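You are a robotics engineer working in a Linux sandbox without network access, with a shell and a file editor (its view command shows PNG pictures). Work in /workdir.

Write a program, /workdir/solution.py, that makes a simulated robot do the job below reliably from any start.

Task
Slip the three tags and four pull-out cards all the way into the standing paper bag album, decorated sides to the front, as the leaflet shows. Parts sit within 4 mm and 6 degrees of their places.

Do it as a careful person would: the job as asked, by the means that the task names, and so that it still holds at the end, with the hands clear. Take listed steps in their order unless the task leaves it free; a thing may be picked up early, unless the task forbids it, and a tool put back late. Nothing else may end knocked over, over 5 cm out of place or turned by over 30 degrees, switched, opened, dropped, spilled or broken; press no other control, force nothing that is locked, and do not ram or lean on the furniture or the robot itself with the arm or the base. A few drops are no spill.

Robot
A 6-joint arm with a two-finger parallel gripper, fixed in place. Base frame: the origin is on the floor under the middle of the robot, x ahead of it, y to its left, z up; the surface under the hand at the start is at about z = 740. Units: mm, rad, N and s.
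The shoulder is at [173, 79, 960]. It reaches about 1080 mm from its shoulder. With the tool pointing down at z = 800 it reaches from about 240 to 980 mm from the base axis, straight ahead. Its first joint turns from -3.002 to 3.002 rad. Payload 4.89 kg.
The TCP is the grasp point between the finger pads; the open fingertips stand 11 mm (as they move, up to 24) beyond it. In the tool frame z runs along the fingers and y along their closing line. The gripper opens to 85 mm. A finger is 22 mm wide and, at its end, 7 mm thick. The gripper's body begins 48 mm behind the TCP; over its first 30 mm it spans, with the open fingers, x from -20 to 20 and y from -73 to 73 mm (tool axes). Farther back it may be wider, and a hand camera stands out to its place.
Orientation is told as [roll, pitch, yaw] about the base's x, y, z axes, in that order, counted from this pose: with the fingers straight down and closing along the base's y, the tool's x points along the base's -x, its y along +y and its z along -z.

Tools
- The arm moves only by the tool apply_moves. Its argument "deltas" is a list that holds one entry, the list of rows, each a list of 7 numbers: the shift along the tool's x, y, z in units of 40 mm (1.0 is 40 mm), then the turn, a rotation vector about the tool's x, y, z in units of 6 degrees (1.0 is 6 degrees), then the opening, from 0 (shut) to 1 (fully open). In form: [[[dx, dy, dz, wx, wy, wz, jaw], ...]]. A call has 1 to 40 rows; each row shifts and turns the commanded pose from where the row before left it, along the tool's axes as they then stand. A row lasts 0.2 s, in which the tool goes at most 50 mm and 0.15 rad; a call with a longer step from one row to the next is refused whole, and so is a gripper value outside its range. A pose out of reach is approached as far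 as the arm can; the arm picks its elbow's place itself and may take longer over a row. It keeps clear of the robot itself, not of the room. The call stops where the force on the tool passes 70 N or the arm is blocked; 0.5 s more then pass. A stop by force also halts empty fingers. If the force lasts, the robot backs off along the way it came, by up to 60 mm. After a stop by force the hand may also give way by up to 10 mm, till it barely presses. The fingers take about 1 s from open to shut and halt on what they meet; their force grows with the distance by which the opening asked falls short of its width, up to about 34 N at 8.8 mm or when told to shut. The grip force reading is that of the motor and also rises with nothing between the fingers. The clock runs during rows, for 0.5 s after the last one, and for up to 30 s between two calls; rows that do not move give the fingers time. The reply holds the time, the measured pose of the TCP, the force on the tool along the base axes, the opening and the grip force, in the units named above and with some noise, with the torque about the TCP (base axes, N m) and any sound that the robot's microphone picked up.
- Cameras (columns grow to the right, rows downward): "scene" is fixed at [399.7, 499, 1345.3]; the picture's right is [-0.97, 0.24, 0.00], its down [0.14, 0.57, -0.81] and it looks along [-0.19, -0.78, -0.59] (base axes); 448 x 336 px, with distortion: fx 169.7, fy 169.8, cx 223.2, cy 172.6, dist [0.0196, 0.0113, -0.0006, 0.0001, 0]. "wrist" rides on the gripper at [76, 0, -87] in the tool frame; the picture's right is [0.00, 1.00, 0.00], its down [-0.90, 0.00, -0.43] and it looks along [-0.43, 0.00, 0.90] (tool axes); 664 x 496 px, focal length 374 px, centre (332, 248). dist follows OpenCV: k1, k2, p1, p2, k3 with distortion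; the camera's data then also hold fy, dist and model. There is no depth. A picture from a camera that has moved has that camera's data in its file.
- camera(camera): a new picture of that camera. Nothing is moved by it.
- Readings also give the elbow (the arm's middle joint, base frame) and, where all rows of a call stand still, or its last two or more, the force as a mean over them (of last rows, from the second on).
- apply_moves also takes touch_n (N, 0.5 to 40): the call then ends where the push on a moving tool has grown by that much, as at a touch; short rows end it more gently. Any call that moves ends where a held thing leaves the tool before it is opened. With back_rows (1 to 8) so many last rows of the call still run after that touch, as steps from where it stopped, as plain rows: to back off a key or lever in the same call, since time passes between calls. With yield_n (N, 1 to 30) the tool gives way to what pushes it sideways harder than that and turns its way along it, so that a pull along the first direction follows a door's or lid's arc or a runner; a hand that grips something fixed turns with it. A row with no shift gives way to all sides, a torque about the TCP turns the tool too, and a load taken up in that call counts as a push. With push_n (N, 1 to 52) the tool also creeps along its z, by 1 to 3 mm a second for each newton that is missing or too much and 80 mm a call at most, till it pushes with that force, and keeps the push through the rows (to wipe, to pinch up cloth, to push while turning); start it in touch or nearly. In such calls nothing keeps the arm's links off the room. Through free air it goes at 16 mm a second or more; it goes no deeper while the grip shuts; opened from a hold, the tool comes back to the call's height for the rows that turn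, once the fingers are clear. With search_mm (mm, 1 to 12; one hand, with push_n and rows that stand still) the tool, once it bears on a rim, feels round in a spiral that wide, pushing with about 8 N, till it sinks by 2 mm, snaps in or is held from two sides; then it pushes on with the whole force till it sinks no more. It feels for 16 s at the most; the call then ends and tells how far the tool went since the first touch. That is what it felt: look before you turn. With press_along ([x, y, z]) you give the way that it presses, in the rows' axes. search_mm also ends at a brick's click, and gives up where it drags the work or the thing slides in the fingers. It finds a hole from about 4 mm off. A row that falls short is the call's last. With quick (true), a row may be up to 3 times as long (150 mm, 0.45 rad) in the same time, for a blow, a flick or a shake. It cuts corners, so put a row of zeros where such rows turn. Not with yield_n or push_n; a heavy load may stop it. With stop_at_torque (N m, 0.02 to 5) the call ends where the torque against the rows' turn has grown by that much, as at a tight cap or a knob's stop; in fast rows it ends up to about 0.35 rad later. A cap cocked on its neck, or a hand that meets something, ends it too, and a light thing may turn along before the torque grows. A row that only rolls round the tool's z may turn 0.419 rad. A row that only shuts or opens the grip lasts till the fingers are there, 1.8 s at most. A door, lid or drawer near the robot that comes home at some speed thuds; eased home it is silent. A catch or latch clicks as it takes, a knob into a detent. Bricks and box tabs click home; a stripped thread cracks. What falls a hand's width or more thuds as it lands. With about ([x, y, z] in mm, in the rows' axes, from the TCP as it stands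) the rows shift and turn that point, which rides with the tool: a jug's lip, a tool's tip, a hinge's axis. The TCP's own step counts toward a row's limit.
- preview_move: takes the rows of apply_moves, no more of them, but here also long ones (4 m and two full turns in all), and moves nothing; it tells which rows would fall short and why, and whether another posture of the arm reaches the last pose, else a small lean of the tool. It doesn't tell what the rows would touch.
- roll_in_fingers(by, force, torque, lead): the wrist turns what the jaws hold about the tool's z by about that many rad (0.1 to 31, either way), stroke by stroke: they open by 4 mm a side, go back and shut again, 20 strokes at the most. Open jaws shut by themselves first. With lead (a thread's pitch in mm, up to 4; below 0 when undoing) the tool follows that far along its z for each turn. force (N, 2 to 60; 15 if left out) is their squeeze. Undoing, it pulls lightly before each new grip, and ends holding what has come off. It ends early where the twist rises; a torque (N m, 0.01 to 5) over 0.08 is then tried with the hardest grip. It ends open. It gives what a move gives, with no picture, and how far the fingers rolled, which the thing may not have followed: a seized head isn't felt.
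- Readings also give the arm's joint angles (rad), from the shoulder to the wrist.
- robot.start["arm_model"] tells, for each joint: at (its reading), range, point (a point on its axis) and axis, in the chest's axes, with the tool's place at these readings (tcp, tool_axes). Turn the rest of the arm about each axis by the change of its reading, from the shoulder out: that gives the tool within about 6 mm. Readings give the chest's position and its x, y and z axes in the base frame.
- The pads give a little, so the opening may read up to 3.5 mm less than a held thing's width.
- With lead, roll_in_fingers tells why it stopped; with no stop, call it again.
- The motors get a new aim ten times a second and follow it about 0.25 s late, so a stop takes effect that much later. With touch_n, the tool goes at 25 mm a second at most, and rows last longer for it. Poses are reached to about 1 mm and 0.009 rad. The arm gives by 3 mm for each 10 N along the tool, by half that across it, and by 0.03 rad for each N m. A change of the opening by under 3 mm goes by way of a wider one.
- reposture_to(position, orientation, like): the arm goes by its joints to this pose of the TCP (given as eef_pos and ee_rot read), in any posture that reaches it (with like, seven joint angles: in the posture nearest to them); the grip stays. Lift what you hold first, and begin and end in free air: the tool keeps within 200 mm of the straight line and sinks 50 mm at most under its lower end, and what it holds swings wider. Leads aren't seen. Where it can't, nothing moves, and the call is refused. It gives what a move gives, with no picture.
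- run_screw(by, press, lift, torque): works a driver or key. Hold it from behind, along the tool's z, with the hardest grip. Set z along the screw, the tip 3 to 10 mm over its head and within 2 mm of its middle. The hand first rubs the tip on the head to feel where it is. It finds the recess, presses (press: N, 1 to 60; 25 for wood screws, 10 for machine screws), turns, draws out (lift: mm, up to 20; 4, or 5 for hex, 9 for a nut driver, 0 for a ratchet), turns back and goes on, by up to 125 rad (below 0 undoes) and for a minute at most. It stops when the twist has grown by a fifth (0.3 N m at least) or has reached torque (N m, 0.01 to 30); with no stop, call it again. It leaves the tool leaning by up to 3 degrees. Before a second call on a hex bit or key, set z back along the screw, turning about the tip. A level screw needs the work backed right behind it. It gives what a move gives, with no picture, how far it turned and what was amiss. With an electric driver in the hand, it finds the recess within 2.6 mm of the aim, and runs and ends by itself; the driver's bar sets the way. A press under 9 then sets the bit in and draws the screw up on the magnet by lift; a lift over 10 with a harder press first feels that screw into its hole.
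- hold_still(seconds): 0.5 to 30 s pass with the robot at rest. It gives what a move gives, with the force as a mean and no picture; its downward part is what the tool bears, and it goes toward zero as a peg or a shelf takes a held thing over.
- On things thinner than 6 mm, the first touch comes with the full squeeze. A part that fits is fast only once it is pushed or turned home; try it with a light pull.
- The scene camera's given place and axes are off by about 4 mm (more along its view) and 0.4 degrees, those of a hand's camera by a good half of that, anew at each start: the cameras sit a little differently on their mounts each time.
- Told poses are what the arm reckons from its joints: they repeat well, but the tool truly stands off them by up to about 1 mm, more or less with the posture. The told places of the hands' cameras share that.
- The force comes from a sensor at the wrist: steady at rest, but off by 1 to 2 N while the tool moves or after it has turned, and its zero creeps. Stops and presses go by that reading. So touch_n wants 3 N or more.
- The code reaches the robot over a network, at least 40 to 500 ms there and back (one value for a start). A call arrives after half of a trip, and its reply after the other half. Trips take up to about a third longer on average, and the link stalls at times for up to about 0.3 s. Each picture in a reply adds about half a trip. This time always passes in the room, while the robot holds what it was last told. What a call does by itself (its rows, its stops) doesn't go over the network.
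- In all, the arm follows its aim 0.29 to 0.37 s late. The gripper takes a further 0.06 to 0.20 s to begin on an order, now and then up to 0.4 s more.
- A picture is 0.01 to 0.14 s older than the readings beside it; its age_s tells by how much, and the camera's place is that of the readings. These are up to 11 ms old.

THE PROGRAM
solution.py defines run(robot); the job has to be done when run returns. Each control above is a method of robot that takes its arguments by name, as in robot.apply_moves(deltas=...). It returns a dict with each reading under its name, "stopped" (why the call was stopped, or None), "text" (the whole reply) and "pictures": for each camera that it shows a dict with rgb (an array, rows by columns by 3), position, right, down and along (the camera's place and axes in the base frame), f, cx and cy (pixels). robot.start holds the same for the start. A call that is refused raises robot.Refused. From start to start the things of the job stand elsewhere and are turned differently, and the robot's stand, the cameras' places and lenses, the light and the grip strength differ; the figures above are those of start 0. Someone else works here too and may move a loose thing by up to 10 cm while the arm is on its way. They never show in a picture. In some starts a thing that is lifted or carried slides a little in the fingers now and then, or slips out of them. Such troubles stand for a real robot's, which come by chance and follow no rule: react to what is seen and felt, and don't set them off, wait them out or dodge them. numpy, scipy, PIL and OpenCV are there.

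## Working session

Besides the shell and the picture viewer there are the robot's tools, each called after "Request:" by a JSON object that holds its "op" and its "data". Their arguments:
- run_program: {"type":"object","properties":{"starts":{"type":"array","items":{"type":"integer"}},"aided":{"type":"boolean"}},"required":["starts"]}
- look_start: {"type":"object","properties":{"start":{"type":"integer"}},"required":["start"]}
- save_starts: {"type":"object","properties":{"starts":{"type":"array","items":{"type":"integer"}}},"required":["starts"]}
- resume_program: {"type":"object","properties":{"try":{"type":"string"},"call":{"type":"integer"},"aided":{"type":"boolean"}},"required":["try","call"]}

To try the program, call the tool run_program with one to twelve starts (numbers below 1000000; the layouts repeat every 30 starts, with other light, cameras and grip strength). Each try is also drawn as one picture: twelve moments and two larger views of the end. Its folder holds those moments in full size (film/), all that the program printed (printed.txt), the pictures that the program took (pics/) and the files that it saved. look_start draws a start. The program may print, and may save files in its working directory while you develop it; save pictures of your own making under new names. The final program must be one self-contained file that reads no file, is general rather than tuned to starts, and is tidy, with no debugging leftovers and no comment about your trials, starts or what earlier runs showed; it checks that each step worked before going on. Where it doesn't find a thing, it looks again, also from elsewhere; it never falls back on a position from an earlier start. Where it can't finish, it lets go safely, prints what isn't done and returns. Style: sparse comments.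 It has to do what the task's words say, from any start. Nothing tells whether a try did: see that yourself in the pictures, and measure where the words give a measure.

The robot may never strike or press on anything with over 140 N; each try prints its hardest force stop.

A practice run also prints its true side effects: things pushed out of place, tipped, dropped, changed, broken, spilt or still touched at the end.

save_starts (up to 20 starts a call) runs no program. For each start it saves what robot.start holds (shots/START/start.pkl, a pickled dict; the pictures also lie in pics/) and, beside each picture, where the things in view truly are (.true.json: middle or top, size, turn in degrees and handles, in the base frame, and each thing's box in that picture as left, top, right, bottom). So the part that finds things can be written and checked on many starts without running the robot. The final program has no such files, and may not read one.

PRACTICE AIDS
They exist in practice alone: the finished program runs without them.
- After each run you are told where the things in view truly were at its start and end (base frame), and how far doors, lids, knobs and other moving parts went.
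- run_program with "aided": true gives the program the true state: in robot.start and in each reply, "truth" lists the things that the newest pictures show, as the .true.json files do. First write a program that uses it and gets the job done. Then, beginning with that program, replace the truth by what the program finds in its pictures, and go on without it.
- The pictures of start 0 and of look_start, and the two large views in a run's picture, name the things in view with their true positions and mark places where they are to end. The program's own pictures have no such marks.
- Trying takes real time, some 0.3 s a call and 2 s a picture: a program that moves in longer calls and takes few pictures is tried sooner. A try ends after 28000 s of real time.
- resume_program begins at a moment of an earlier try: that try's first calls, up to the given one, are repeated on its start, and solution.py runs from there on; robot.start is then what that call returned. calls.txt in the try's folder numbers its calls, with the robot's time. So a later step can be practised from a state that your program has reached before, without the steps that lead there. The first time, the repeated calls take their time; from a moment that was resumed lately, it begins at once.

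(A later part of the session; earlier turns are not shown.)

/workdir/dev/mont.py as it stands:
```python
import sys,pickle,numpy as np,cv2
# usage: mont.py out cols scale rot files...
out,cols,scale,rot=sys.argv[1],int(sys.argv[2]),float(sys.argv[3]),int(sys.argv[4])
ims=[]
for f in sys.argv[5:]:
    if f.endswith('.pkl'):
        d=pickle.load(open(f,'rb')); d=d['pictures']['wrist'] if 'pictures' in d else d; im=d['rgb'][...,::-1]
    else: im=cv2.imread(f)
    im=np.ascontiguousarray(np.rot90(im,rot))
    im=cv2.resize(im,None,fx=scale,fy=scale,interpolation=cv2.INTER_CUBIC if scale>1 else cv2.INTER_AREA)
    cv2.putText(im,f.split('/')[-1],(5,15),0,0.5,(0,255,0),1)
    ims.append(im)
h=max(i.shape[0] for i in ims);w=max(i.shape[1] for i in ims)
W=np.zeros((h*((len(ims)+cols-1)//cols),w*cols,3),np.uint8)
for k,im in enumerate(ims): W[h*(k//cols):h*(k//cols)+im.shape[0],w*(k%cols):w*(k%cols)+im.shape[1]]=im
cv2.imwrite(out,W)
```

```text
 197.6 striped open cmd [ 726.8 -294.7  900.6] err [0. 0. 0.] [0. 0. 0.] F [0.0, -0.3, -0.9] open 10.0 0.1 [array([26.98, -0.29, 73.6 ])] [(-108.0, 90, [762.0, 892.0])] []
 199.1 striped left cmd [ 726.8 -294.7  950.6] err [ 0.  -0.1 -0.3] [-0.62 -1.9   0.  ] F [-0.3, 0.4, -1.4] open 10.0 0.1 [array([ 27.07,  -0.42, 123.3 ])] [(-108.0, 90, [762.0, 892.0])] []

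start 4: the program ran to its end; ended at 206 s after 158 calls; force stops 0; side effects: none; picture: runs/008_start4/film.png
truly, at the start (base frame, mm): floral pull-out middle [761.0, 155.0, 823.0], turned -90.0 degrees; fern pull-out middle [625.0, 155.0, 823.0], turned -90.0 degrees; dotted pull-out middle [829.0, 155.0, 823.0], turned -90.0 degrees; striped pull-out middle [693.0, 155.0, 823.0], turned -90.0 degrees; lace bookmark middle [633.0, -385.0, 810.0], turned -90.0 degrees; daisy bookmark middle [784.0, -385.0, 810.0], turned -90.0 degrees; button bookmark middle [709.0, -385.0, 810.0], turned -90.0 degrees
truly, at the end (base frame, mm): floral pull-out middle [784.0, 31.0, 827.0], turned -72.0 degrees; fern pull-out middle [785.0, -69.0, 827.0], turned -108.0 degrees; dotted pull-out middle [784.0, -169.0, 827.0], turned -72.0 degrees; striped pull-out middle [785.0, -268.0, 827.0], turned -108.0 degrees; lace bookmark middle [772.0, 45.0, 842.0], turned -72.0 degrees; daisy bookmark middle [784.0, -50.0, 842.0], turned -108.0 degrees; button bookmark middle [772.0, -154.0, 842.0], turned -72.0 degrees; zigzag bag album middle [783.0, -120.0, 816.0], turned -90.0 degrees; pocket project board middle [730.0, -120.0, 759.0], turned -90.0 degrees
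 128.5 897. ] err [-0.8 -0.5  0.3] [-0.  -0.   3.2] F [1.5, 0.7, -0.5] open 1.6 22.5 [array([-27. ,   0.2,  74.3])] [(-90.0, 91, [758.0, 888.0])] []
 181.3 striped out cmd [693.  128.5 927. ] err [-0.5 -0.8  0.2] [-0.   2.   3.2] F [0.7, 0.7, -1.8] open 1.6 22.1 [array([-27.3,   0.5,  74.2])] [(-90.0, 90, [788.0, 918.0])] []
 182.8 striped up cmd [ 693.   128.5 1042. ] err [-0.6 -0.7  0.4] [-0.01  4.    3.2 ] F [1.1, 0.5, -1.6] open 1.6 21.8 [array([-27.2,   0.4,  74.4])] [(-90.0, 90, [903.0, 1033.0])] []
 186.6 striped over cmd [ 775.96 -294.22 1042.  ] err [ 0.04 -0.28 -0.7 ] [4.39 3.84 3.37] F [0.8, 2.1, -1.7] open 1.6 21.9 [array([-27.68,   0.58,  74.3 ])] [(-108.0, 90, [902.0, 1032.0])] []
 187.9 striped over2 cmd [ 775.96 -294.22 1019.  ] err [ 0.04 -0.08 -0.1 ] [2.83 2.24 3.37] F [0.9, 1.4, -1.1] open 1.6 22.1 [array([-27.48,   0.52,  74.9 ])] [(-108.0, 90, [879.0, 1009.0])] []
 189.4 striped low cmd [ 775.96 -294.22 1010.  ] err [ 0.24 -0.18 -0.7 ] [3.44 4.14 3.37] F [0.2, -0.1, 0.2] open 1.6 22.0 [array([-27.52,   0.74,  74.3 ])] [(-108.0, 90, [870.0, 1000.0])] []
 190.3 striped low2 cmd [ 776.81 -294.5  1010.  ] err [-0.61  0.1  -0.5 ] [2.83 2.24 3.37] F [0.5, 0.0, 0.1] open 1.6 22.0 [array([-27.52,   0.74,  74.5 ])] [(-108.0, 90, [870.0, 1000.0])] []
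 192.6 striped in cmd [ 776.81 -294.5  1000.  ] err [ 0.09 -0.   -0.3 ] [2.83 2.24 3.37] F [-0.8, -0.3, -0.1] open 1.6 22.2 [array([-27.71,   0.49,  74.7 ])] [(-108.0, 90, [860.0, 990.0])] []
 197.1 striped in2 cmd [ 776.81 -294.5   908.  ] err [-0.11 -0.4   0.  ] [2.83 2.24 3.37] F [0.2, 0.3, -0.6] open 1.6 22.6 [array([-28.15,   0.42,  74.  ])] [(-108.0, 90, [769.0, 899.0])] []
STOP stopped in row 10: the force on the tool changed by as much as was asked; the commanded pose now lies on the row's line, as far along as the tool got
 199.7 striped floor cmd [ 777.  -294.7  901.4] err [0. 0. 0.] [0. 0. 0.] F [0.2, 0.0, 1.1] open 1.6 22.0 [array([-27.72,   0.33,  74.46])] [(-108.0, 90, [762.0, 892.0])] ["stopped in row 10: the force on the tool changed by as much as was asked; the commanded pose now lies on the row's line, as far along as the tool got"]
 201.1 striped open cmd [ 777.  -294.7  901.4] err [0.  0.  0.1] [0. 0. 0.] F [0.4, 0.3, 0.7] open 9.9 0.0 [array([-27.72,   0.32,  74.56])] [(-108.0, 90, [762.0, 892.0])] []
 202.6 striped left cmd [ 777.  -294.7  951.4] err [-0.4  0.2  0.4] [0. 0. 0.] F [0.3, -0.3, -0.7] open 9.9 0.0 [array([-27.55,  -0.27, 124.86])] [(-108.0, 90, [762.0, 892.0])] []

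start 5: the program ran to its end; ended at 199 s after 155 calls; force stops 0; side effects: none; picture: runs/008_start5/film.png
truly, at the start (base frame, mm): floral pull-out middle [661.0, 205.0, 823.0], turned -90.0 degrees; fern pull-out middle [525.0, 205.0, 823.0], turned -90.0 degrees; dotted pull-out middle [729.0, 205.0, 823.0], turned -90.0 degrees; striped pull-out middle [593.0, 205.0, 823.0], turned -90.0 degrees; lace bookmark middle [533.0, -335.0, 810.0], turned -90.0 degrees; daisy bookmark middle [684.0, -335.0, 810.0], turned -90.0 degrees; button bookmark middle [609.0, -335.0, 810.0], turned -90.0 degrees; zigzag bag album middle [683.0, -70.0, 816.0], turned -90.0 degrees; pocket project board middle [630.0, -70.0, 759.0], turned -90.0 degrees
truly, at the end (base frame, mm): floral pull-out middle [647.0, 113.0, 827.0], turned -69.0 degrees; fern pull-out middle [655.0, 24.0, 899.0], turned -106.0 degrees; dotted pull-out middle [658.0, -86.0, 827.0], turned -69.0 degrees; striped pull-out middle [547.0, 232.0, 823.0], turned -87.0 degrees; lace bookmark middle [634.0, 127.0, 842.0], turned -69.0 degrees; daisy bookmark middle [653.0, 33.0, 842.0], turned -105.0 degrees; button bookmark middle [646.0, -71.0, 842.0], turned -69.0 degrees; zigzag bag album middle [653.0, -37.0, 816.0], turned -87.0 degrees; pocket project board middle [601.0, -40.0, 759.0], turned -87.0 degrees; album pocket leaflet middle [917.0, -114.0, 873.0], turned -92.0 degrees
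8.0, 888.0])] []
 169.2 striped at cmd [593.  178.5 897. ] err [-0.3  0.3  0.3] [ 0.  -0.   1.8] F [0.1, -0.1, -0.6] open 26.1 0.0 [array([ 53.2, -45.7,  74.3])] [(-87.0, 92, [758.0, 888.0])] []
 171.2 striped shut cmd [593.  178.5 897. ] err [-0.4  0.3  0.2] [ 0.  -0.   1.8] F [0.5, -0.4, -0.8] open 0.0 19.1 [array([ 53.2, -45.6,  74.2])] [(-87.0, 92, [758.0, 888.0])] []
 172.8 striped out cmd [593.  178.5 927. ] err [-0.6  0.3 -0.4] [ 0.  -1.   1.8] F [0.0, 0.0, -1.0] open 0.0 18.9 [array([ 53.2, -45.4, 103.6])] [(-87.0, 92, [758.0, 888.0])] []
 174.3 striped up cmd [ 593.   178.5 1042. ] err [-0.9  0.5 -0.3] [ 0.  -1.   1.8] F [0.2, 0.2, -0.7] open 0.0 19.0 [array([ 53. , -45.1, 218.7])] [(-87.0, 92, [758.0, 888.0])] []
 178.2 striped over cmd [ 675.96 -244.22 1042.  ] err [-0.46  0.22 -0.1 ] [ 3.52 -5.35  1.95] F [0.4, -0.3, -0.7] open 0.0 19.3 [array([ 412.99, -269.3 ,  218.9 ])] [(-87.0, 92, [758.0, 888.0])] []
 179.6 striped over2 cmd [ 675.96 -244.22 1019.  ] err [-0.36  0.42  0.  ] [ 2.57 -5.04  1.95] F [-0.1, -0.7, -0.7] open 0.0 19.5 [array([ 412.77, -269.34,  196.  ])] [(-87.0, 92, [758.0, 888.0])] []
 181.1 striped low cmd [ 675.96 -244.22 1010.  ] err [-0.26  0.32  0.  ] [ 2.26 -5.99  1.95] F [-0.4, 0.2, 0.0] open 0.0 19.9 [array([ 412.84, -269.46,  187.  ])] [(-87.0, 92, [758.0, 888.0])] []
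 182.1 striped low2 cmd [ 676.81 -244.5  1010.  ] err [-0.31  0.5  -0.1 ] [ 2.26 -5.99  1.95] F [-0.1, -0.3, 0.5] open 0.0 19.4 [array([ 412.69, -270.25,  186.9 ])] [(-87.0, 92, [758.0, 888.0])] []
 184.4 striped in cmd [ 676.81 -244.5  1000.  ] err [-0.41  0.5   0.2 ] [ 2.57 -5.04  1.95] F [0.1, 0.3, 0.1] open 0.0 19.3 [array([ 412.72, -270.16,  177.2 ])] [(-87.0, 92, [758.0, 888.0])] []
 189.0 striped in2 cmd [ 676.81 -244.5   908.  ] err [-0.11  0.4   0.4 ] [ 2.57 -5.04  1.95] F [-0.2, 0.0, -0.6] open 0.0 19.3 [array([ 412.72, -270.48,   85.4 ])] [(-87.0, 92, [758.0, 888.0])] []
 191.9 striped floor cmd [ 676.81 -244.5   897.  ] err [0.19 0.1  0.2 ] [ 2.26 -5.99  1.95] F [0.0, -0.1, 0.2] open 0.0 18.6 [array([ 412.91, -270.85,   74.2 ])] [(-87.0, 92, [758.0, 888.0])] []
 193.7 striped open cmd [ 676.81 -244.5   897.  ] err [0.09 0.1  0.2 ] [ 2.26 -5.99  1.95] F [0.0, -0.1, 0.1] open 9.9 0.0 [array([ 412.94, -270.76,   74.2 ])] [(-87.0, 92, [758.0, 888.0])] []
 195.2 striped left cmd [ 676.81 -244.5   947.  ] err [-0.21  0.3   0.9 ] [ 2.26 -5.99  1.95] F [0.2, -0.5, 0.1] open 9.9 0.1 [array([ 412.84, -270.41,  124.9 ])] [(-87.0, 92, [758.0, 888.0])] []

start 6: the program ran to its end; ended at 214 s after 155 calls; force stops 0; side effects: none; picture: runs/008_start6/film.png
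truly, at the start (base frame, mm): floral pull-out middle [661.0, 205.0, 823.0], turned -90.0 degrees; fern pull-out middle [525.0, 205.0, 823.0], turned -90.0 degrees; dotted pull-out middle [729.0, 205.0, 823.0], turned -90.0 degrees; striped pull-out middle [593.0, 205.0, 823.0], turned -90.0 degrees; lace bookmark middle [533.0, -335.0, 810.0], turned -90.0 degrees; daisy bookmark middle [684.0, -335.0, 810.0], turned -90.0 degrees; button bookmark middle [609.0, -335.0, 810.0], turned -90.0 degrees
truly, at the end (base frame, mm): floral pull-out middle [685.0, 79.0, 827.0], turned -72.0 degrees; fern pull-out middle [685.0, -20.0, 827.0], turned -108.0 degrees; dotted pull-out middle [685.0, -119.0, 827.0], turned -72.0 degrees; striped pull-out middle [685.0, -220.0, 827.0], turned -108.0 degrees; lace bookmark middle [672.0, 95.0, 842.0], turned -72.0 degrees; daisy bookmark middle [685.0, 0.0, 842.0], turned -108.0 degrees; button bookmark middle [672.0, -103.0, 842.0], turned -72.0 degrees; zigzag bag album middle [683.0, -70.0, 816.0], turned -90.0 degrees; pocket project board middle [630.0, -70.0, 759.0], turned -90.0 degrees; album pocket leaflet middle [917.0, -81.0, 873.0], turned -90.0 degrees
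.0 striped above cmd [593.  178.5 958. ] err [-1.6  0.4 -0.8] [-9.   -0.03  5.8 ] F [0.9, 0.7, -1.6] open 26.0 0.0 [array([ 26.1,   1.6, 134.2])] [(-90.0, 90, [758.0, 888.0])] []
 191.0 striped at cmd [593.  178.5 897. ] err [-1.4  0.2 -0.3] [-5.01  1.98  6.79] F [0.2, 0.8, -0.4] open 26.0 0.0 [array([26.3,  1.4, 73.7])] [(-90.0, 90, [758.0, 888.0])] []
 193.2 striped shut cmd [593.  178.5 897. ] err [-1.2  0.2 -0.2] [-4.99 -3.01  3.8 ] F [1.2, 0.8, -0.4] open 1.5 24.2 [array([26.3,  0.2, 73.8])] [(-90.0, 91, [758.0, 888.0])] []
 194.8 striped out cmd [593.  178.5 927. ] err [-2.   0.1 -0.8] [-5.01  1.98  6.79] F [0.6, 1.3, -0.8] open 1.5 24.6 [array([26.4, -1. , 74.2])] [(-89.0, 89, [787.0, 917.0])] []
 196.4 striped up cmd [ 593.   178.5 1042. ] err [-1.3  0.  -0.6] [-5.01  1.98  6.79] F [0.9, 0.3, -0.5] open 1.5 24.2 [array([26.5, -0.7, 73.4])] [(-89.0, 89, [903.0, 1033.0])] []
 200.5 striped over cmd [ 675.96 -244.22 1042.  ] err [-0.26  0.62  0.5 ] [-3.84  4.39  3.95] F [0.6, 1.0, -1.2] open 1.5 24.1 [array([26.6 , -0.97, 73.5 ])] [(-107.0, 89, [904.0, 1034.0])] []
 201.9 striped over2 cmd [ 675.96 -244.22 1019.  ] err [-0.46  0.72  0.  ] [-3.84  4.39  4.95] F [0.6, 0.7, -0.9] open 1.5 24.3 [array([26.57, -0.75, 74.  ])] [(-107.0, 89, [880.0, 1010.0])] []
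 203.6 striped low cmd [ 675.96 -244.22 1010.  ] err [-0.46  0.62  0.6 ] [-3.84  4.39  3.95] F [0.2, 0.5, -0.2] open 1.5 23.8 [array([26.66, -0.78, 73.6 ])] [(-107.0, 89, [872.0, 1002.0])] []
 204.7 striped low2 cmd [ 676.81 -244.5  1010.  ] err [-0.11  1.    0.7 ] [-3.84  4.39  4.95] F [-0.2, 1.2, -0.1] open 1.5 24.1 [array([26.51, -0.94, 73.7 ])] [(-107.0, 89, [872.0, 1002.0])] []
STOP stopped in row 5: the force on the tool changed by as much as was asked; the commanded pose now lies on the row's line, as far along as the tool got
 206.7 striped in cmd [ 676.6 -243.8 1006.7] err [0. 0. 0.] [0. 0. 0.] F [0.0, -1.0, 0.3] open 1.5 24.8 [array([27.2 , -0.58, 73.57])] [(-107.0, 89, [868.0, 998.0])] ["stopped in row 5: the force on the tool changed by as much as was asked; the commanded pose now lies on the row's line, as far along as the tool got"]
 208.1 striped open cmd [ 676.6 -243.8 1006.7] err [0.1 0.  0.1] [0. 0. 0.] F [-0.4, -0.4, 0.6] open 10.0 0.0 [array([ 26.1 ,   1.2 , 179.67])] [(-108.0, 90, [762.0, 892.0])] []
 209.7 striped left cmd [ 676.6 -243.8 1056.7] err [-0.2  0.   0.5] [0. 0. 0.] F [-0.1, -1.7, -0.4] open 10.0 0.1 [array([ 26.44,   1.64, 230.07])] [(-108.0, 90, [762.0, 892.0])] []

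start 7: the program ran to its end; ended at 226 s after 155 calls; force stops 0; side effects: none; picture: runs/008_start7/film.png
truly, at the start (base frame, mm): floral pull-out middle [711.0, 155.0, 823.0], turned -90.0 degrees; fern pull-out middle [575.0, 155.0, 823.0], turned -90.0 degrees; dotted pull-out middle [779.0, 155.0, 823.0], turned -90.0 degrees; striped pull-out middle [643.0, 155.0, 823.0], turned -90.0 degrees; lace bookmark middle [583.0, -385.0, 810.0], turned -90.0 degrees; daisy bookmark middle [733.0, -385.0, 810.0], turned -90.0 degrees; button bookmark middle [659.0, -385.0, 810.0], turned -90.0 degrees; zigzag bag album middle [733.0, -120.0, 816.0], turned -90.0 degrees
truly, at the end (base frame, mm): floral pull-out middle [734.0, 29.0, 827.0], turned -72.0 degrees; fern pull-out middle [734.0, -72.0, 827.0], turned -109.0 degrees; dotted pull-out middle [735.0, -169.0, 827.0], turned -72.0 degrees; striped pull-out middle [735.0, -269.0, 827.0], turned -107.0 degrees; lace bookmark middle [721.0, 46.0, 842.0], turned -72.0 degrees; daisy bookmark middle [734.0, -49.0, 842.0], turned -108.0 degrees; button bookmark middle [722.0, -153.0, 842.0], turned -72.0 degrees; zigzag bag album middle [733.0, -120.0, 816.0], turned -90.0 degrees; pocket project board middle [680.0, -120.0, 759.0], turned -90.0 degrees; album pocket leaflet middle [972.0, -120.0, 873.0], turned -90.0 degrees
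.5 897. ] err [-0.9 -0.9 -0.1] [-3.  -2.   1.8] F [0.1, 0.1, -0.4] open 1.6 26.7 [array([27.4,  0.9, 73.9])] [(-90.0, 90, [758.0, 888.0])] []
 196.6 striped out cmd [643.  128.5 927. ] err [-0.8 -0.9 -0.1] [-4.    1.99  3.79] F [-0.5, 0.0, -0.9] open 1.6 27.0 [array([27.4, -0.2, 73.9])] [(-90.0, 90, [788.0, 918.0])] []
 198.3 striped up cmd [ 643.   128.5 1042. ] err [-1.1 -1.1 -0.5] [-4.    1.99  3.79] F [-0.7, 0.3, -0.1] open 1.6 27.5 [array([27.6,  0.1, 73.5])] [(-90.0, 89, [903.0, 1033.0])] []
 202.5 striped over cmd [ 725.96 -294.22 1042.  ] err [ 1.24 -0.68 -0.3 ] [-0.   -0.    6.96] F [-1.5, 0.3, -0.6] open 1.6 26.7 [array([27.99, -0.89, 73.7 ])] [(-107.0, 89, [903.0, 1033.0])] []
 204.0 striped over2 cmd [ 725.96 -294.22 1019.  ] err [ 0.74 -0.48 -0.1 ] [-1.9   0.61  8.96] F [-0.3, -0.3, 0.4] open 1.6 27.0 [array([27.96, -0.36, 73.9 ])] [(-107.0, 89, [880.0, 1011.0])] []
 205.9 striped low cmd [ 725.96 -294.22 1010.  ] err [ 0.64 -0.58 -0.1 ] [-1.9   0.61  8.96] F [-0.4, 0.0, -0.1] open 1.6 27.1 [array([28.08, -0.29, 73.9 ])] [(-107.0, 89, [871.0, 1001.0])] []
 206.9 striped low2 cmd [ 726.81 -294.5  1010.  ] err [ 0.99 -0.6   0.3 ] [-1.9   0.61  6.96] F [-0.7, -0.1, 0.3] open 1.6 26.8 [array([27.36, -0.27, 74.3 ])] [(-107.0, 89, [871.0, 1002.0])] []
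 209.5 striped in cmd [ 726.81 -294.5  1000.  ] err [ 0.99 -0.7   0.1 ] [-0.   -0.    6.96] F [-0.7, 0.3, -0.7] open 1.6 27.2 [array([27.45, -0.3 , 74.1 ])] [(-107.0, 89, [861.0, 991.0])] []
 214.2 striped in2 cmd [ 726.81 -294.5   908.  ] err [ 0.69 -0.7   1.5 ] [-1.9   0.61  6.96] F [-0.6, 0.0, 0.3] open 1.6 26.9 [array([27.54, -0.01, 73.5 ])] [(-107.0, 89, [771.0, 901.0])] []
STOP stopped in row 11: the force on the tool changed by as much as was asked; the commanded pose now lies on the row's line, as far along as the tool got
 217.4 striped floor cmd [ 727.4 -295.   900.7] err [0. 0. 0.] [0. 0. 0.] F [0.2, -0.1, -0.2] open 1.6 26.7 [array([27.53,  0.39, 73.65])] [(-107.0, 89, [762.0, 892.0])] ["stopped in row 11: the force on the tool changed by as much as was asked; the commanded pose now lies on the row's line, as far along as the tool got"]
 219.3 striped open cmd [ 727.4 -295.   900.7] err [0. 0. 0.] [ 0. -0. -2.] F [0.2, 0.1, -0.6] open 10.1 0.1 [array([27.23, -0.56, 73.65])] [(-107.0, 90, [762.0, 892.0])] []
 221.0 striped left cmd [ 727.4 -295.   950.7] err [0.  0.  0.5] [-0.6  -1.91  0.  ] F [0.7, 0.1, -1.3] open 10.1 0.1 [array([ 27.33,  -0.56, 124.15])] [(-107.0, 90, [762.0, 892.0])] []

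start 8: the program crashed; ended at 150 s after 120 calls; force stops 0; side effects: pull blue is still touched; picture: runs/008_start8/film.png
truly, at the start (base frame, mm): floral pull-out middle [661.0, 155.0, 823.0], turned -90.0 degrees; fern pull-out middle [525.0, 155.0, 823.0], turned -90.0 degrees; dotted pull-out middle [729.0, 155.0, 823.0], turned -90.0 degrees; striped pull-out middle [593.0, 155.0, 823.0], turned -90.0 degrees; lace bookmark middle [533.0, -385.0, 810.0], turned -90.0 degrees; daisy bookmark middle [684.0, -385.0, 810.0], turned -90.0 degrees; button bookmark middle [609.0, -385.0, 810.0], turned -90.0 degrees; zigzag bag album middle [683.0, -120.0, 816.0], turned -90.0 degrees; pocket project board middle [630.0, -120.0, 759.0], turned -90.0 degrees
truly, at the end (base frame, mm): fern pull-out middle [687.0, -57.0, 899.0], turned -112.0 degrees; dotted pull-out middle [684.0, -171.0, 958.0], turned -72.0 degrees; striped pull-out middle [593.0, 155.0, 823.0], turned -90.0 degrees; daisy bookmark middle [684.0, -385.0, 810.0], turned -90.0 degrees; button bookmark middle [674.0, -152.0, 842.0], turned -72.0 degrees; zigzag bag album middle [683.0, -120.0, 816.0], turned -90.0 degrees; pocket project board middle [630.0, -120.0, 759.0], turned -90.0 degrees; album pocket leaflet middle [922.0, -128.0, 873.0], turned -88.0 degrees
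 as far along as the tool got"]
 134.4 fern open cmd [ 677.5  -96.6 1008.2] err [0.  0.1 0. ] [0. 0. 0.] F [-0.2, -0.3, -0.7] open 10.0 0.1 [array([ 43.12,  -0.31, 107.29])] [(-109.0, 91, [823.0, 978.0])] []
 135.9 fern left cmd [ 677.5  -96.6 1058.2] err [-0.1  0.1  0.3] [0. 0. 0.] F [0.3, -0.2, -0.9] open 10.0 0.0 [array([ 43.05,   0.03, 157.59])] [(-109.0, 91, [823.0, 978.0])] []
 138.2 dotted above cmd [729.  128.5 958. ] err [-0.4  0.7 -0.3] [ 0.  -3.   1.8] F [0.6, -0.4, -0.5] open 26.0 0.2 [array([ 25.8,   0.4, 134.7])] [(-90.0, 90, [758.0, 888.0])] []
 140.0 dotted at cmd [729.  128.5 897. ] err [-0.4  0.4  0. ] [ 2.   -3.    1.79] F [0.9, 0.1, 0.2] open 26.0 0.1 [array([26.1,  0.4, 74. ])] [(-90.0, 90, [758.0, 888.0])] []
 141.9 dotted shut cmd [729.  128.5 897. ] err [-0.4  0.4  0.1] [ 2.   -5.    1.79] F [1.0, -0.1, -0.2] open 1.6 30.0 [array([26.1,  0.4, 74.1])] [(-90.0, 90, [758.0, 888.0])] []
 143.4 dotted out cmd [729.  128.5 927. ] err [-0.3  0.4 -0.1] [ 2.   -5.    1.79] F [0.6, -0.2, -1.6] open 1.6 30.1 [array([26.1, -0.7, 73.9])] [(-90.0, 90, [788.0, 918.0])] []
 145.0 dotted up cmd [ 729.   128.5 1042. ] err [-1.1  0.2  0. ] [ 2.   -3.    1.79] F [0.5, -0.4, -1.3] open 1.6 30.2 [array([26.3,  0.1, 74. ])] [(-90.0, 90, [903.0, 1033.0])] []
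 148.2 dotted over cmd [ 692.33 -195.25 1042.  ] err [ 0.37  0.45 -0.1 ] [-1.9  -0.62  1.64] F [1.7, 0.1, -1.5] open 1.6 29.7 [array([26.27, -0.61, 73.9 ])] [(-72.0, 90, [903.0, 1033.0])] []
OFF [ 692.33 -195.25 1019.  ] time: 149.5
eef_pos: [693.0, -197.7, 1030.5]
ee_rot: [0.003, -0.009, -1.257]
force: [2.1, -5.5, 21.5]
wrist_torque: [0.06, 0.24, 0.03]
opening: 1.6
grip_force: 29.9
joint angles: [-0.504, 0.396, 0.0, 1.381, 1.787, 1.574, 0.752]
elbow: [207.1, -73.1, 1352.0]
joints allow a turn about the tool's z of: [2.269, -3.665]
chest position: [-0.4, -0.2, 960.1]
chest axes: [[1.0, 0.0, 0.0005], [0.0, 1.0, 0.0], [-0.0005, 0.0, 1.0]]
Traceback (most recent call last):
  File "solution.py", line 80, in run
    a.go(o+n*n0+Z*122,R,step=10); info('over2',name,shot(name+'_over'))
    ~~~~^^^^^^^^^^^^^^^^^^^^^^^^
  File "solution.py", line 34, in go
    print('OFF',s.p,s.last['text']); raise RuntimeError('off')
                                     ^^^^^^^^^^^^^^^^^^^^^^^^^
RuntimeError: off

start 9: the program ran to its end; ended at 226 s after 158 calls; force stops 0; side effects: none; picture: runs/008_start9/film.png
truly, at the start (base frame, mm): floral pull-out middle [661.0, 205.0, 823.0], turned -90.0 degrees; fern pull-out middle [525.0, 205.0, 823.0], turned -90.0 degrees; dotted pull-out middle [729.0, 205.0, 823.0], turned -90.0 degrees; striped pull-out middle [593.0, 205.0, 823.0], turned -90.0 degrees; lace bookmark middle [533.0, -335.0, 810.0], turned -90.0 degrees; daisy bookmark middle [684.0, -335.0, 810.0], turned -90.0 degrees; button bookmark middle [609.0, -335.0, 810.0], turned -90.0 degrees; zigzag bag album middle [683.0, -70.0, 816.0], turned -90.0 degrees; pocket project board middle [630.0, -70.0, 759.0], turned -90.0 degrees
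truly, at the end (base frame, mm): floral pull-out middle [685.0, 79.0, 827.0], turned -72.0 degrees; fern pull-out middle [685.0, -20.0, 827.0], turned -108.0 degrees; dotted pull-out middle [684.0, -119.0, 827.0], turned -72.0 degrees; striped pull-out middle [685.0, -219.0, 827.0], turned -108.0 degrees; lace bookmark middle [672.0, 95.0, 842.0], turned -72.0 degrees; daisy bookmark middle [684.0, 0.0, 842.0], turned -108.0 degrees; button bookmark middle [673.0, -104.0, 842.0], turned -72.0 degrees; zigzag bag album middle [683.0, -70.0, 816.0], turned -90.0 degrees; pocket project board middle [630.0, -70.0, 759.0], turned -90.0 degrees; album pocket leaflet middle [919.0, -81.0, 873.0], turned -92.0 degrees
0])] []
 196.8 striped shut cmd [593.  178.5 897. ] err [-0.1 -0.7  1.1] [5.   3.01 2.8 ] F [0.6, -0.6, 0.5] open 1.7 21.7 [array([27.2,  0.1, 75.1])] [(-90.0, 90, [758.0, 888.0])] []
 198.5 striped out cmd [593.  178.5 927. ] err [-0.6 -0.9  0.9] [4.99 3.01 4.8 ] F [0.3, -0.6, -0.1] open 1.7 21.0 [array([27.4, -0.4, 74.9])] [(-90.0, 90, [788.0, 918.0])] []
 200.1 striped up cmd [ 593.   178.5 1042. ] err [ 0.  -1.5  1.5] [5.   3.01 2.8 ] F [0.1, -0.3, 0.0] open 1.7 21.3 [array([28. ,  0. , 75.5])] [(-90.0, 90, [903.0, 1033.0])] []
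 204.3 striped over cmd [ 675.96 -244.22 1042.  ] err [ 0.74 -1.38 -0.4 ] [8.2  2.61 3.97] F [1.1, 0.0, 0.5] open 1.7 21.2 [array([27.86, -0.33, 75.6 ])] [(-108.0, 90, [901.0, 1031.0])] []
 205.8 striped over2 cmd [ 675.96 -244.22 1019.  ] err [ 0.84 -1.28 -0.7 ] [5.68 1.32 4.96] F [0.4, -0.9, 0.5] open 1.7 21.7 [array([27.74, -0.39, 75.3 ])] [(-108.0, 90, [878.0, 1008.0])] []
 207.6 striped low cmd [ 675.96 -244.22 1010.  ] err [ 0.74 -1.28 -0.3 ] [5.68 1.32 4.96] F [0.4, 0.0, 0.2] open 1.7 21.3 [array([27.77, -0.3 , 75.7 ])] [(-108.0, 90, [869.0, 1000.0])] []
 208.6 striped low2 cmd [ 676.81 -244.5  1010.  ] err [-0.01 -1.   -0.2 ] [5.68 1.32 4.96] F [0.2, -0.2, 0.7] open 1.7 21.3 [array([27.74, -0.39, 74.8 ])] [(-108.0, 90, [870.0, 1000.0])] []
 211.2 striped in cmd [ 676.81 -244.5  1000.  ] err [ 0.19 -1.3  -0.4 ] [5.68 1.32 4.96] F [0.0, 0.3, 0.5] open 1.7 20.8 [array([27.96, -0.67, 75.6 ])] [(-108.0, 90, [859.0, 989.0])] []
 215.8 striped in2 cmd [ 676.81 -244.5   908.  ] err [ 0.09 -1.2   0.5 ] [5.68 1.32 4.96] F [-0.1, -0.5, -0.1] open 1.7 21.1 [array([27.9 , -0.55, 75.5 ])] [(-108.0, 90, [768.0, 898.0])] []
STOP stopped in row 9: the force on the tool changed by as much as was asked; the commanded pose now lies on the row's line, as far along as the tool got
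 218.3 striped floor cmd [ 677.1 -245.7  902.4] err [0. 0. 0.] [0. 0. 0.] F [-0.4, 0.4, 0.4] open 1.7 21.1 [array([27.46, -0.37, 75.54])] [(-108.0, 90, [762.0, 892.0])] ["stopped in row 9: the force on the tool changed by as much as was asked; the commanded pose now lies on the row's line, as far along as the tool got"]
 220.1 striped open cmd [ 677.1 -245.7  902.4] err [0. 0. 0.] [0. 0. 0.] F [-0.3, 0.3, -0.2] open 10.1 0.1 [array([27.46, -0.37, 75.54])] [(-108.0, 90, [762.0, 892.0])] []
 221.7 striped left cmd [ 677.1 -245.7  952.4] err [ 0.   1.1 -0.5] [0. 0. 0.] F [0.0, 0.2, -0.3] open 10.1 0.1 [array([ 26.17,   0.11, 125.03])] [(-108.0, 90, [762.0, 892.0])] []

start 10: the program ran to its end; ended at 212 s after 158 calls; force stops 0; side effects: none; picture: runs/008_start10/film.png
truly, at the start (base frame, mm): floral pull-out middle [661.0, 205.0, 823.0], turned -90.0 degrees; fern pull-out middle [525.0, 205.0, 823.0], turned -90.0 degrees; dotted pull-out middle [729.0, 205.0, 823.0], turned -90.0 degrees; striped pull-out middle [593.0, 205.0, 823.0], turned -90.0 degrees; lace bookmark middle [533.0, -335.0, 810.0], turned -90.0 degrees; daisy bookmark middle [684.0, -335.0, 810.0], turned -90.0 degrees; button bookmark middle [609.0, -335.0, 810.0], turned -90.0 degrees; zigzag bag album middle [683.0, -70.0, 816.0], turned -90.0 degrees; pocket project board middle [630.0, -70.0, 759.0], turned -90.0 degrees
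truly, at the end (base frame, mm): floral pull-out middle [661.0, 204.0, 823.0], turned -90.0 degrees; fern pull-out middle [685.0, -21.0, 827.0], turned -108.0 degrees; dotted pull-out middle [685.0, -120.0, 827.0], turned -71.0 degrees; striped pull-out middle [684.0, -219.0, 827.0], turned -108.0 degrees; lace bookmark middle [672.0, 95.0, 842.0], turned -72.0 degrees; daisy bookmark middle [686.0, -1.0, 842.0], turned -108.0 degrees; button bookmark middle [674.0, -102.0, 842.0], turned -72.0 degrees; zigzag bag album middle [683.0, -70.0, 816.0], turned -90.0 degrees; pocket project board middle [630.0, -70.0, 759.0], turned -90.0 degrees; album pocket leaflet middle [925.0, -83.0, 873.0], turned -89.0 degrees
.  178.5 897. ] err [-0.1  0.4 -0.1] [-4.    4.   -0.21] F [0.4, -0.7, -0.1] open 1.7 31.2 [array([26.1,  0.1, 73.9])] [(-90.0, 90, [758.0, 888.0])] []
 185.5 striped out cmd [593.  178.5 927. ] err [-0.6  0.3  0.1] [-4.    4.   -0.21] F [-0.1, -0.3, -0.3] open 1.7 31.4 [array([26.2, -0.4, 74.1])] [(-90.0, 90, [788.0, 918.0])] []
 187.1 striped up cmd [ 593.   178.5 1042. ] err [ 0.2  0.4 -0.3] [-4.    6.   -0.22] F [0.0, -0.3, -0.2] open 1.7 30.5 [array([26.1, -0.2, 73.7])] [(-90.0, 90, [903.0, 1033.0])] []
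 191.1 striped over cmd [ 675.96 -244.22 1042.  ] err [ 0.24 -0.08  0.8 ] [-1.63  4.73  3.95] F [-0.5, -0.4, 0.1] open 1.7 30.6 [array([26.47, -0.4 , 73.8 ])] [(-108.0, 90, [904.0, 1034.0])] []
 192.5 striped over2 cmd [ 675.96 -244.22 1019.  ] err [ 0.34  0.12 -0.3 ] [-1.63  4.73  3.95] F [0.0, -0.3, 0.6] open 1.7 31.2 [array([26.25, -0.43, 73.7 ])] [(-108.0, 90, [880.0, 1010.0])] []
 194.1 striped low cmd [ 675.96 -244.22 1010.  ] err [ 0.24 -0.08 -0.2 ] [-1.63  4.73  3.95] F [0.2, -0.2, -0.2] open 1.7 30.6 [array([26.47, -0.4 , 73.8 ])] [(-108.0, 90, [871.0, 1001.0])] []
 195.1 striped low2 cmd [ 676.81 -244.5  1010.  ] err [ 0.29  0.3  -0.1 ] [-1.63  4.73  3.95] F [0.2, -0.5, -0.5] open 1.7 30.6 [array([26.41, -0.27, 73.9 ])] [(-108.0, 90, [871.0, 1001.0])] []
 197.5 striped in cmd [ 676.81 -244.5  1000.  ] err [-0.21  0.2   0.7 ] [-1.63  4.73  3.95] F [-0.4, 0.3, -0.8] open 1.7 31.5 [array([26.35, -0.78, 73.7 ])] [(-108.0, 90, [862.0, 992.0])] []
 202.1 striped in2 cmd [ 676.81 -244.5   908.  ] err [-0.01  0.6   0.8 ] [-1.63  4.73  3.95] F [0.4, -1.0, 0.3] open 1.7 30.8 [array([26.22,  0.1 , 73.8 ])] [(-108.0, 90, [770.0, 900.0])] []
STOP stopped in row 7: the force on the tool changed by as much as was asked; the commanded pose now lies on the row's line, as far along as the tool got
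 204.3 striped floor cmd [ 676.8 -243.8  904.2] err [0. 0. 0.] [0. 0. 0.] F [0.0, 0.5, -0.2] open 1.7 31.7 [array([26.35,  0.55, 77.12])] [(-108.0, 90, [762.0, 892.0])] ["stopped in row 7: the force on the tool changed by as much as was asked; the commanded pose now lies on the row's line, as far along as the tool got"]
 205.9 striped open cmd [ 676.8 -243.8  904.2] err [0.1 0.  0. ] [0. 0. 0.] F [-0.3, 0.5, 0.3] open 9.9 0.1 [array([26.02, -0.5 , 77.12])] [(-108.0, 90, [762.0, 892.0])] []
 207.5 striped left cmd [ 676.8 -243.8  954.2] err [ 0.1 -0.1 -0.2] [0. 0. 0.] F [-0.3, 0.3, -0.4] open 9.9 0.1 [array([ 26.26,  -0.33, 126.92])] [(-108.0, 90, [762.0, 892.0])] []

start 11: the program ran to its end; ended at 200 s after 155 calls; force stops 0; side effects: none; picture: runs/008_start11/film.png
truly, at the start (base frame, mm): floral pull-out middle [711.0, 255.0, 823.0], turned -90.0 degrees; fern pull-out middle [575.0, 255.0, 823.0], turned -90.0 degrees; dotted pull-out middle [779.0, 255.0, 823.0], turned -90.0 degrees; striped pull-out middle [643.0, 255.0, 823.0], turned -90.0 degrees; lace bookmark middle [583.0, -285.0, 810.0], turned -90.0 degrees; daisy bookmark middle [734.0, -285.0, 810.0], turned -90.0 degrees; button bookmark middle [659.0, -285.0, 810.0], turned -90.0 degrees; zigzag bag album middle [733.0, -20.0, 816.0], turned -90.0 degrees; pocket project board middle [680.0, -20.0, 759.0], turned -90.0 degrees
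truly, at the end (base frame, mm): floral pull-out middle [735.0, 129.0, 827.0], turned -72.0 degrees; fern pull-out middle [735.0, 29.0, 827.0], turned -107.0 degrees; dotted pull-out middle [734.0, -70.0, 827.0], turned -72.0 degrees; striped pull-out middle [734.0, -169.0, 827.0], turned -107.0 degrees; lace bookmark middle [722.0, 145.0, 842.0], turned -72.0 degrees; daisy bookmark middle [734.0, 50.0, 842.0], turned -108.0 degrees; button bookmark middle [722.0, -54.0, 842.0], turned -72.0 degrees; zigzag bag album middle [733.0, -20.0, 816.0], turned -90.0 degrees; pocket project board middle [680.0, -20.0, 759.0], turned -90.0 degrees; album pocket leaflet middle [964.0, -39.0, 873.0], turned -91.0 degrees
  228.5 897. ] err [-0.1  0.2  0.4] [ 3.   -2.   -1.21] F [1.1, -0.2, -0.5] open 1.6 31.0 [array([26.3,  0.1, 74.4])] [(-90.0, 90, [758.0, 888.0])] []
 174.3 striped out cmd [643.  228.5 927. ] err [-0.8 -0.3  0.2] [ 3.  -0.  -1.2] F [-0.4, 0.0, -0.5] open 1.6 30.9 [array([26.8, -0.2, 74.2])] [(-90.0, 90, [788.0, 918.0])] []
 175.9 striped up cmd [ 643.   228.5 1042. ] err [-1.1 -0.1  0.3] [ 3.  -0.  -1.2] F [0.5, -0.1, -0.6] open 1.6 30.9 [array([26.6, -0.9, 74.3])] [(-90.0, 89, [903.0, 1033.0])] []
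 179.8 striped over cmd [ 725.96 -194.22 1042.  ] err [-0.16 -0.18 -0.4 ] [-1.53 -4.76  4.96] F [0.4, -0.5, -0.3] open 1.6 31.3 [array([26.38, -1.  , 74.6 ])] [(-107.0, 90, [902.0, 1032.0])] []
 181.2 striped over2 cmd [ 725.96 -194.22 1019.  ] err [-0.26 -0.38 -0.6 ] [-3.44 -4.15  4.96] F [0.6, -1.0, -0.2] open 1.6 31.0 [array([26.6 , -0.97, 74.4 ])] [(-107.0, 90, [878.0, 1009.0])] []
 182.8 striped low cmd [ 725.96 -194.22 1010.  ] err [-0.46  0.02 -0.3 ] [-3.44 -4.15  4.96] F [0.7, -0.1, -0.2] open 1.6 30.9 [array([26.28, -0.65, 74.7 ])] [(-107.0, 90, [870.0, 1000.0])] []
 183.8 striped low2 cmd [ 726.81 -194.5  1010.  ] err [-0.11 -0.3  -0.3 ] [-3.44 -4.15  4.96] F [0.2, 0.2, 0.2] open 1.6 30.7 [array([25.84, -0.72, 74.7 ])] [(-107.0, 90, [870.0, 1000.0])] []
 186.1 striped in cmd [ 726.81 -194.5  1000.  ] err [-0.01 -0.4   0.1 ] [-3.44 -4.15  4.96] F [0.2, 0.5, -0.3] open 1.6 31.1 [array([26.22,  0.1 , 75.1 ])] [(-107.0, 90, [860.0, 991.0])] []
 190.7 striped in2 cmd [ 726.81 -194.5   908.  ] err [ 0.29 -0.3   0.3 ] [-3.44 -4.15  4.96] F [0.2, -0.4, -0.5] open 1.6 31.2 [array([26.03, -0.15, 74.3 ])] [(-107.0, 90, [769.0, 899.0])] []
STOP stopped in row 9: the force on the tool changed by as much as was asked; the commanded pose now lies on the row's line, as far along as the tool got
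 193.1 striped floor cmd [ 726.9 -194.5  901.8] err [0. 0. 0.] [0. 0. 0.] F [0.1, 0.2, 0.0] open 1.6 30.6 [array([26.76, -0.42, 74.8 ])] [(-107.0, 90, [762.0, 892.0])] ["stopped in row 9: the force on the tool changed by as much as was asked; the commanded pose now lies on the row's line, as far along as the tool got"]
 194.6 striped open cmd [ 726.9 -194.5  901.8] err [ 0.  -0.1  0.1] [6.28 3.24 0.01] F [0.4, 0.2, 0.2] open 10.0 0.0 [array([26.55, -1.4 , 74.89])] [(-107.0, 90, [762.0, 892.0])] []
 196.2 striped left cmd [ 726.9 -194.5  951.8] err [0. 0. 0.] [6.28 3.24 0.01] F [-0.3, 0.1, -0.5] open 10.0 0.1 [array([ 26.45,  -1.62, 124.79])] [(-107.0, 90, [762.0, 892.0])] []

start 18: the program ran to its end; ended at 190 s after 155 calls; force stops 0; side effects: none; picture: runs/008_start18/film.png
truly, at the start (base frame, mm): floral pull-out middle [661.0, 105.0, 823.0], turned -90.0 degrees; fern pull-out middle [525.0, 105.0, 823.0], turned -90.0 degrees; dotted pull-out middle [729.0, 105.0, 823.0], turned -90.0 degrees; striped pull-out middle [593.0, 105.0, 823.0], turned -90.0 degrees; lace bookmark middle [533.0, -435.0, 810.0], turned -90.0 degrees; daisy bookmark middle [683.0, -435.0, 810.0], turned -90.0 degrees; button bookmark middle [609.0, -435.0, 810.0], turned -90.0 degrees; cloth middle [624.0, 333.0, 746.0], its own corners [[486.0, 435.0, 743.0], [485.0, 228.0, 745.0], [775.0, 253.0, 741.0], [762.0, 391.0, 741.0]], 59% lying open
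truly, at the end (base frame, mm): floral pull-out middle [684.0, -18.0, 827.0], turned -72.0 degrees; fern pull-out middle [691.0, -104.0, 900.0], turned -106.0 degrees; dotted pull-out middle [685.0, -216.0, 827.0], turned -72.0 degrees; striped pull-out middle [685.0, -319.0, 827.0], turned -108.0 degrees; lace bookmark middle [672.0, -2.0, 842.0], turned -72.0 degrees; daisy bookmark middle [685.0, -97.0, 842.0], turned -108.0 degrees; button bookmark middle [673.0, -202.0, 842.0], turned -72.0 degrees; zigzag bag album middle [683.0, -168.0, 816.0], turned -90.0 degrees; pocket project board middle [630.0, -170.0, 759.0], turned -90.0 degrees; album pocket leaflet middle [914.0, -191.0, 873.0], turned -90.0 degrees
2] [-7.   -2.01  3.21] F [0.2, -1.5, -0.1] open 1.4 21.7 [array([-26.3,  -0.7,  72.8])] [(-90.0, 90, [758.0, 888.0])] []
 164.9 striped out cmd [593.   78.5 927. ] err [-0.9 -0.1 -1.2] [-6.99 -2.02  5.21] F [-0.2, -0.9, -0.6] open 1.4 20.9 [array([-26.6,   0.1,  72.8])] [(-89.0, 90, [788.0, 918.0])] []
 166.4 striped up cmd [ 593.    78.5 1042. ] err [-0.7  0.6 -0.7] [-7.   -0.02  5.2 ] F [-0.1, 0.0, -0.4] open 1.4 21.5 [array([-26.9,   0.3,  73.3])] [(-89.0, 90, [903.0, 1033.0])] []
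 170.2 striped over cmd [ 675.96 -344.22 1042.  ] err [-0.86  0.32  0.9 ] [-5.34 -3.53  3.37] F [0.3, -1.1, -1.0] open 1.4 20.8 [array([-26.43,  -0.77,  72.9 ])] [(-108.0, 90, [905.0, 1035.0])] []
 171.5 striped over2 cmd [ 675.96 -344.22 1019.  ] err [-0.96  0.62  0.3 ] [-5.34 -3.53  3.37] F [-0.5, -1.1, 0.0] open 1.4 20.7 [array([-26.82,   0.3 ,  72.3 ])] [(-108.0, 90, [881.0, 1012.0])] []
 173.0 striped low cmd [ 675.96 -344.22 1010.  ] err [-0.26  0.52  0.6 ] [-5.34 -3.53  3.37] F [1.2, 0.0, 0.1] open 1.4 21.4 [array([-26.06,  -0.26,  72.6 ])] [(-108.0, 90, [873.0, 1003.0])] []
 173.9 striped low2 cmd [ 676.81 -344.5  1010.  ] err [-0.61 -0.1   0.2 ] [-5.34 -3.53  3.37] F [0.1, -0.2, 0.2] open 1.4 21.7 [array([-27.07,  -0.46,  72.2 ])] [(-108.0, 90, [872.0, 1003.0])] []
 176.1 striped in cmd [ 676.81 -344.5  1000.  ] err [-0.21  0.7   0.3 ] [-5.34 -3.53  3.37] F [0.7, -0.4, 0.3] open 1.4 21.3 [array([-27.13,  -0.02,  73.3 ])] [(-108.0, 90, [862.0, 992.0])] []
 180.6 striped in2 cmd [ 676.81 -344.5   908.  ] err [-0.01  0.7   1.6 ] [-5.34 -3.53  3.37] F [0.4, 0.3, -1.1] open 1.4 20.9 [array([-26.12,  -0.14,  72.6 ])] [(-108.0, 90, [772.0, 902.0])] []
STOP stopped in row 11: the force on the tool changed by as much as was asked; the commanded pose now lies on the row's line, as far along as the tool got
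 183.5 striped floor cmd [ 676.8 -344.1  899.8] err [0. 0. 0.] [0. 0. 0.] F [-0.6, -0.3, 0.8] open 1.4 21.4 [array([-26.7 ,   0.23,  72.69])] [(-108.0, 90, [762.0, 892.0])] ["stopped in row 11: the force on the tool changed by as much as was asked; the commanded pose now lies on the row's line, as far along as the tool got"]
 185.1 striped open cmd [ 676.8 -344.1  899.8] err [0. 0. 0.] [0. 0. 0.] F [-0.4, -0.3, 0.6] open 10.1 0.1 [array([-26.7 ,   0.23,  72.69])] [(-108.0, 90, [762.0, 892.0])] []
 186.6 striped left cmd [ 676.8 -344.1  949.8] err [ 0.2 -0.3  0. ] [0. 0. 0.] F [-0.5, -0.7, -0.1] open 10.1 0.1 [array([-27.12,   0.76, 122.69])] [(-108.0, 90, [762.0, 892.0])] []
```

```bash
cd /workdir; cat > /tmp/a.py <<'EOF'
import re,glob,numpy as np,pickle
for s in [0,1,2,4,5,6,7,8,9,10,11,18]:
    L=open(f'runs/008_start{s}/printed.txt').read().split('\n'); print('==',s,L[0])
    prev=None
    for f in sorted(glob.glob(f'runs/008_start{s}/*.pkl')):
        d=pickle.load(open(f,'rb')); T={t['name'].split()[0]:t for t in d['truth']}
        cur=[(k,T[k]['centre'][:2],T[k]['yaw']) for k in ('pocket','zigzag') if k in T]
        if len(cur)==2:
            if prev and cur!=prev: print('  MOVED',f.split('/')[-1],d['time'],cur)
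            prev=cur
    last=None
    for l in L:
        m=re.match(r'\s*([\d.]+) (\w+) (\w+) cmd.*open ([\d.]+) ([\d.]+) \[array\(\[(.*?)\]\)\] \[(\(.*?\))\] (.*)',l)
        if not m: continue
        t,n,ph,op,gf,v,o,ex=m.groups(); v=np.array([float(x) for x in v.split(',')])
        if ph=='shut': last=v if float(op)>0.5 else None; continue
        if ph in('above','at','open','left') or last is None: continue
        if np.abs(v-last).max()>1.9 or (ex!='[]' and ph!='floor'): print('  ',t,n,ph,op,gf,np.round(v-last,1),o,ex[:110] if 'changed by' not in ex else 'TOUCH')
        last=v if float(op)>0.5 else None
EOF
python3 /tmp/a.py
```

```text
== 0 side -1
   107.8 floral in 1.8 27.0 [ 0.4  0.1 -0.2] (-72.0, 89, [868.0, 998.0]) TOUCH
== 1 side -1
== 2 side -1
  MOVED s23_button_floor.pkl 84.6 [('pocket', [680.0, -120.0], -90.0), ('zigzag', [732.0, -120.0], -90.0)]
  MOVED s24_button_left.pkl 87.9 [('pocket', [680.0, -120.0], -90.0), ('zigzag', [733.0, -120.0], -90.0)]
   68.4 button out 1.6 32.5 [ 0.4 -2.   0.2] (-90.0, 90, [788.0, 892.0]) []
   153.8 dotted over 1.6 32.9 [-0.5 -2.2  0.9] (-72.0, 90, [902.0, 1033.0]) []
== 4 side 1
== 5 side -1
  MOVED s48_striped_above.pkl 167.5 [('pocket', [601.0, -40.0], -87.0), ('zigzag', [653.0, -37.0], -87.0)]
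   133.1 fern in 1.7 17.1 [-0.2 -0.1 -0.4] (-107.0, 90, [868.0, 998.0]) TOUCH
== 6 side -1
   17.7 lace over 3.6 26.4 [-0.4  0.3  6.4] (-72.0, 91, [897.0, 1001.0]) []
   60.2 daisy floor 1.5 23.4 [0.  0.5 2.6] (-108.0, 90, [790.0, 894.0]) TOUCH
   87.4 button in2 1.5 23.9 [ 0.2 -0.1  3.5] (-72.0, 90, [793.0, 898.0]) []
   206.7 striped in 1.5 24.8 [ 0.7  0.4 -0.1] (-107.0, 89, [868.0, 998.0]) TOUCH
== 7 side -1
   151.7 fern in 1.6 26.9 [1.2 0.3 0.6] (-107.0, 89, [868.0, 998.0]) TOUCH
== 8 side -1
   40.0 daisy out 0.0 29.7 [ 0.3 -1.1 30.4] (-90.0, 90, [758.0, 862.0]) []
   133.0 fern in 1.6 30.4 [-0.3  0.3 -0.4] (-108.0, 90, [866.0, 998.0]) TOUCH
== 9 side -1
== 10 side -1
   16.8 lace over 3.5 33.2 [-0.3  0.3  2.4] (-72.0, 90, [901.0, 1005.0]) []
   45.9 daisy over 1.7 30.4 [ 0.8 -0.   3. ] (-108.0, 90, [901.0, 1005.0]) []
   98.5 floral out 0.0 30.7 [-1.3  1.2 30.5] (-90.0, 90, [758.0, 888.0]) []
   204.3 striped floor 1.7 31.7 [0.1 0.5 3.3] (-108.0, 90, [762.0, 892.0]) TOUCH
== 11 side -1
   134.5 fern in 1.6 30.9 [0.3 0.5 0.4] (-107.0, 89, [868.0, 998.0]) TOUCH
== 18 side 1
  MOVED s48_striped_above.pkl 160.1 [('pocket', [630.0, -170.0], -90.0), ('zigzag', [683.0, -168.0], -90.0)]
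   12.2 lace up 3.6 23.7 [ 0.3 -0.2  5.6] (-90.0, 91, [897.0, 1001.0]) []
   119.3 fern up 1.4 21.0 [2.1 0.7 4. ] (-90.0, 90, [897.0, 1031.0]) []
   126.8 fern in 1.4 21.3 [-0.2  0.4  0.3] (-107.0, 90, [864.0, 998.0]) TOUCH
   137.9 dotted out 1.4 21.5 [ 1.2 -0.1  3.2] (-90.0, 90, [784.0, 916.0]) []
```

```bash
cd /workdir; python3 dev/mont.py /tmp/m.png 3 1 2 runs/008_start4/s*{lace_over,floral_at,floral_over}.pkl runs/008_start2/s*{lace_over,floral_at,floral_over}.pkl runs/008_start4/s*{daisy_up,fern_up}.pkl runs/008_start2/s*fern_up.pkl
python3 - <<'EOF'
import glob,pickle
for s in [0,1,2,4,5,6,7,8,9,10,11,18]:
    S={}
    for f in sorted(glob.glob(f'/workdir/runs/008_start{s}/*.pkl')):
        for t in pickle.load(open(f,'rb'))['truth']:
            if t['name'].split()[0] in('cloth','album'): S.setdefault(t['name'],set()).add(tuple(t['centre']))
            elif t['name'].split()[-1] not in ('pull-out','bookmark','album','board'): S.setdefault(t['name'],set())
    print(s,S)
EOF
```

```text
0 {'album pocket leaflet': {(920.0, -72.0, 873.0)}, 'cloth': {(624.0, 433.0, 746.0)}}
1 {'album pocket leaflet': {(910.0, -96.0, 873.0)}, 'cloth': {(624.0, 433.0, 746.0)}}
2 {'album pocket leaflet': {(970.0, -77.0, 873.0)}, 'cloth': {(674.0, 383.0, 746.0)}}
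4 {'album pocket leaflet': {(1025.0, -52.0, 873.0)}, 'cloth': {(724.0, 383.0, 746.0)}}
5 {'album pocket leaflet': {(917.0, -114.0, 873.0)}, 'cloth': {(624.0, 433.0, 746.0)}}
6 {'album pocket leaflet': {(917.0, -81.0, 873.0)}, 'cloth': {(624.0, 433.0, 746.0)}}
7 {'album pocket leaflet': {(972.0, -120.0, 873.0)}, 'cloth': {(674.0, 383.0, 746.0)}}
8 {'album pocket leaflet': {(922.0, -128.0, 873.0)}, 'cloth': {(624.0, 383.0, 746.0)}}
9 {'album pocket leaflet': {(919.0, -81.0, 873.0)}, 'cloth': {(624.0, 433.0, 746.0)}}
10 {'album pocket leaflet': {(925.0, -83.0, 873.0)}, 'cloth': {(624.0, 433.0, 746.0)}}
11 {'album pocket leaflet': {(964.0, -39.0, 873.0)}, 'cloth': {(674.0, 483.0, 746.0)}}
18 {'album pocket leaflet': {(914.0, -191.0, 873.0)}, 'cloth': {(624.0, 333.0, 746.0)}}
```

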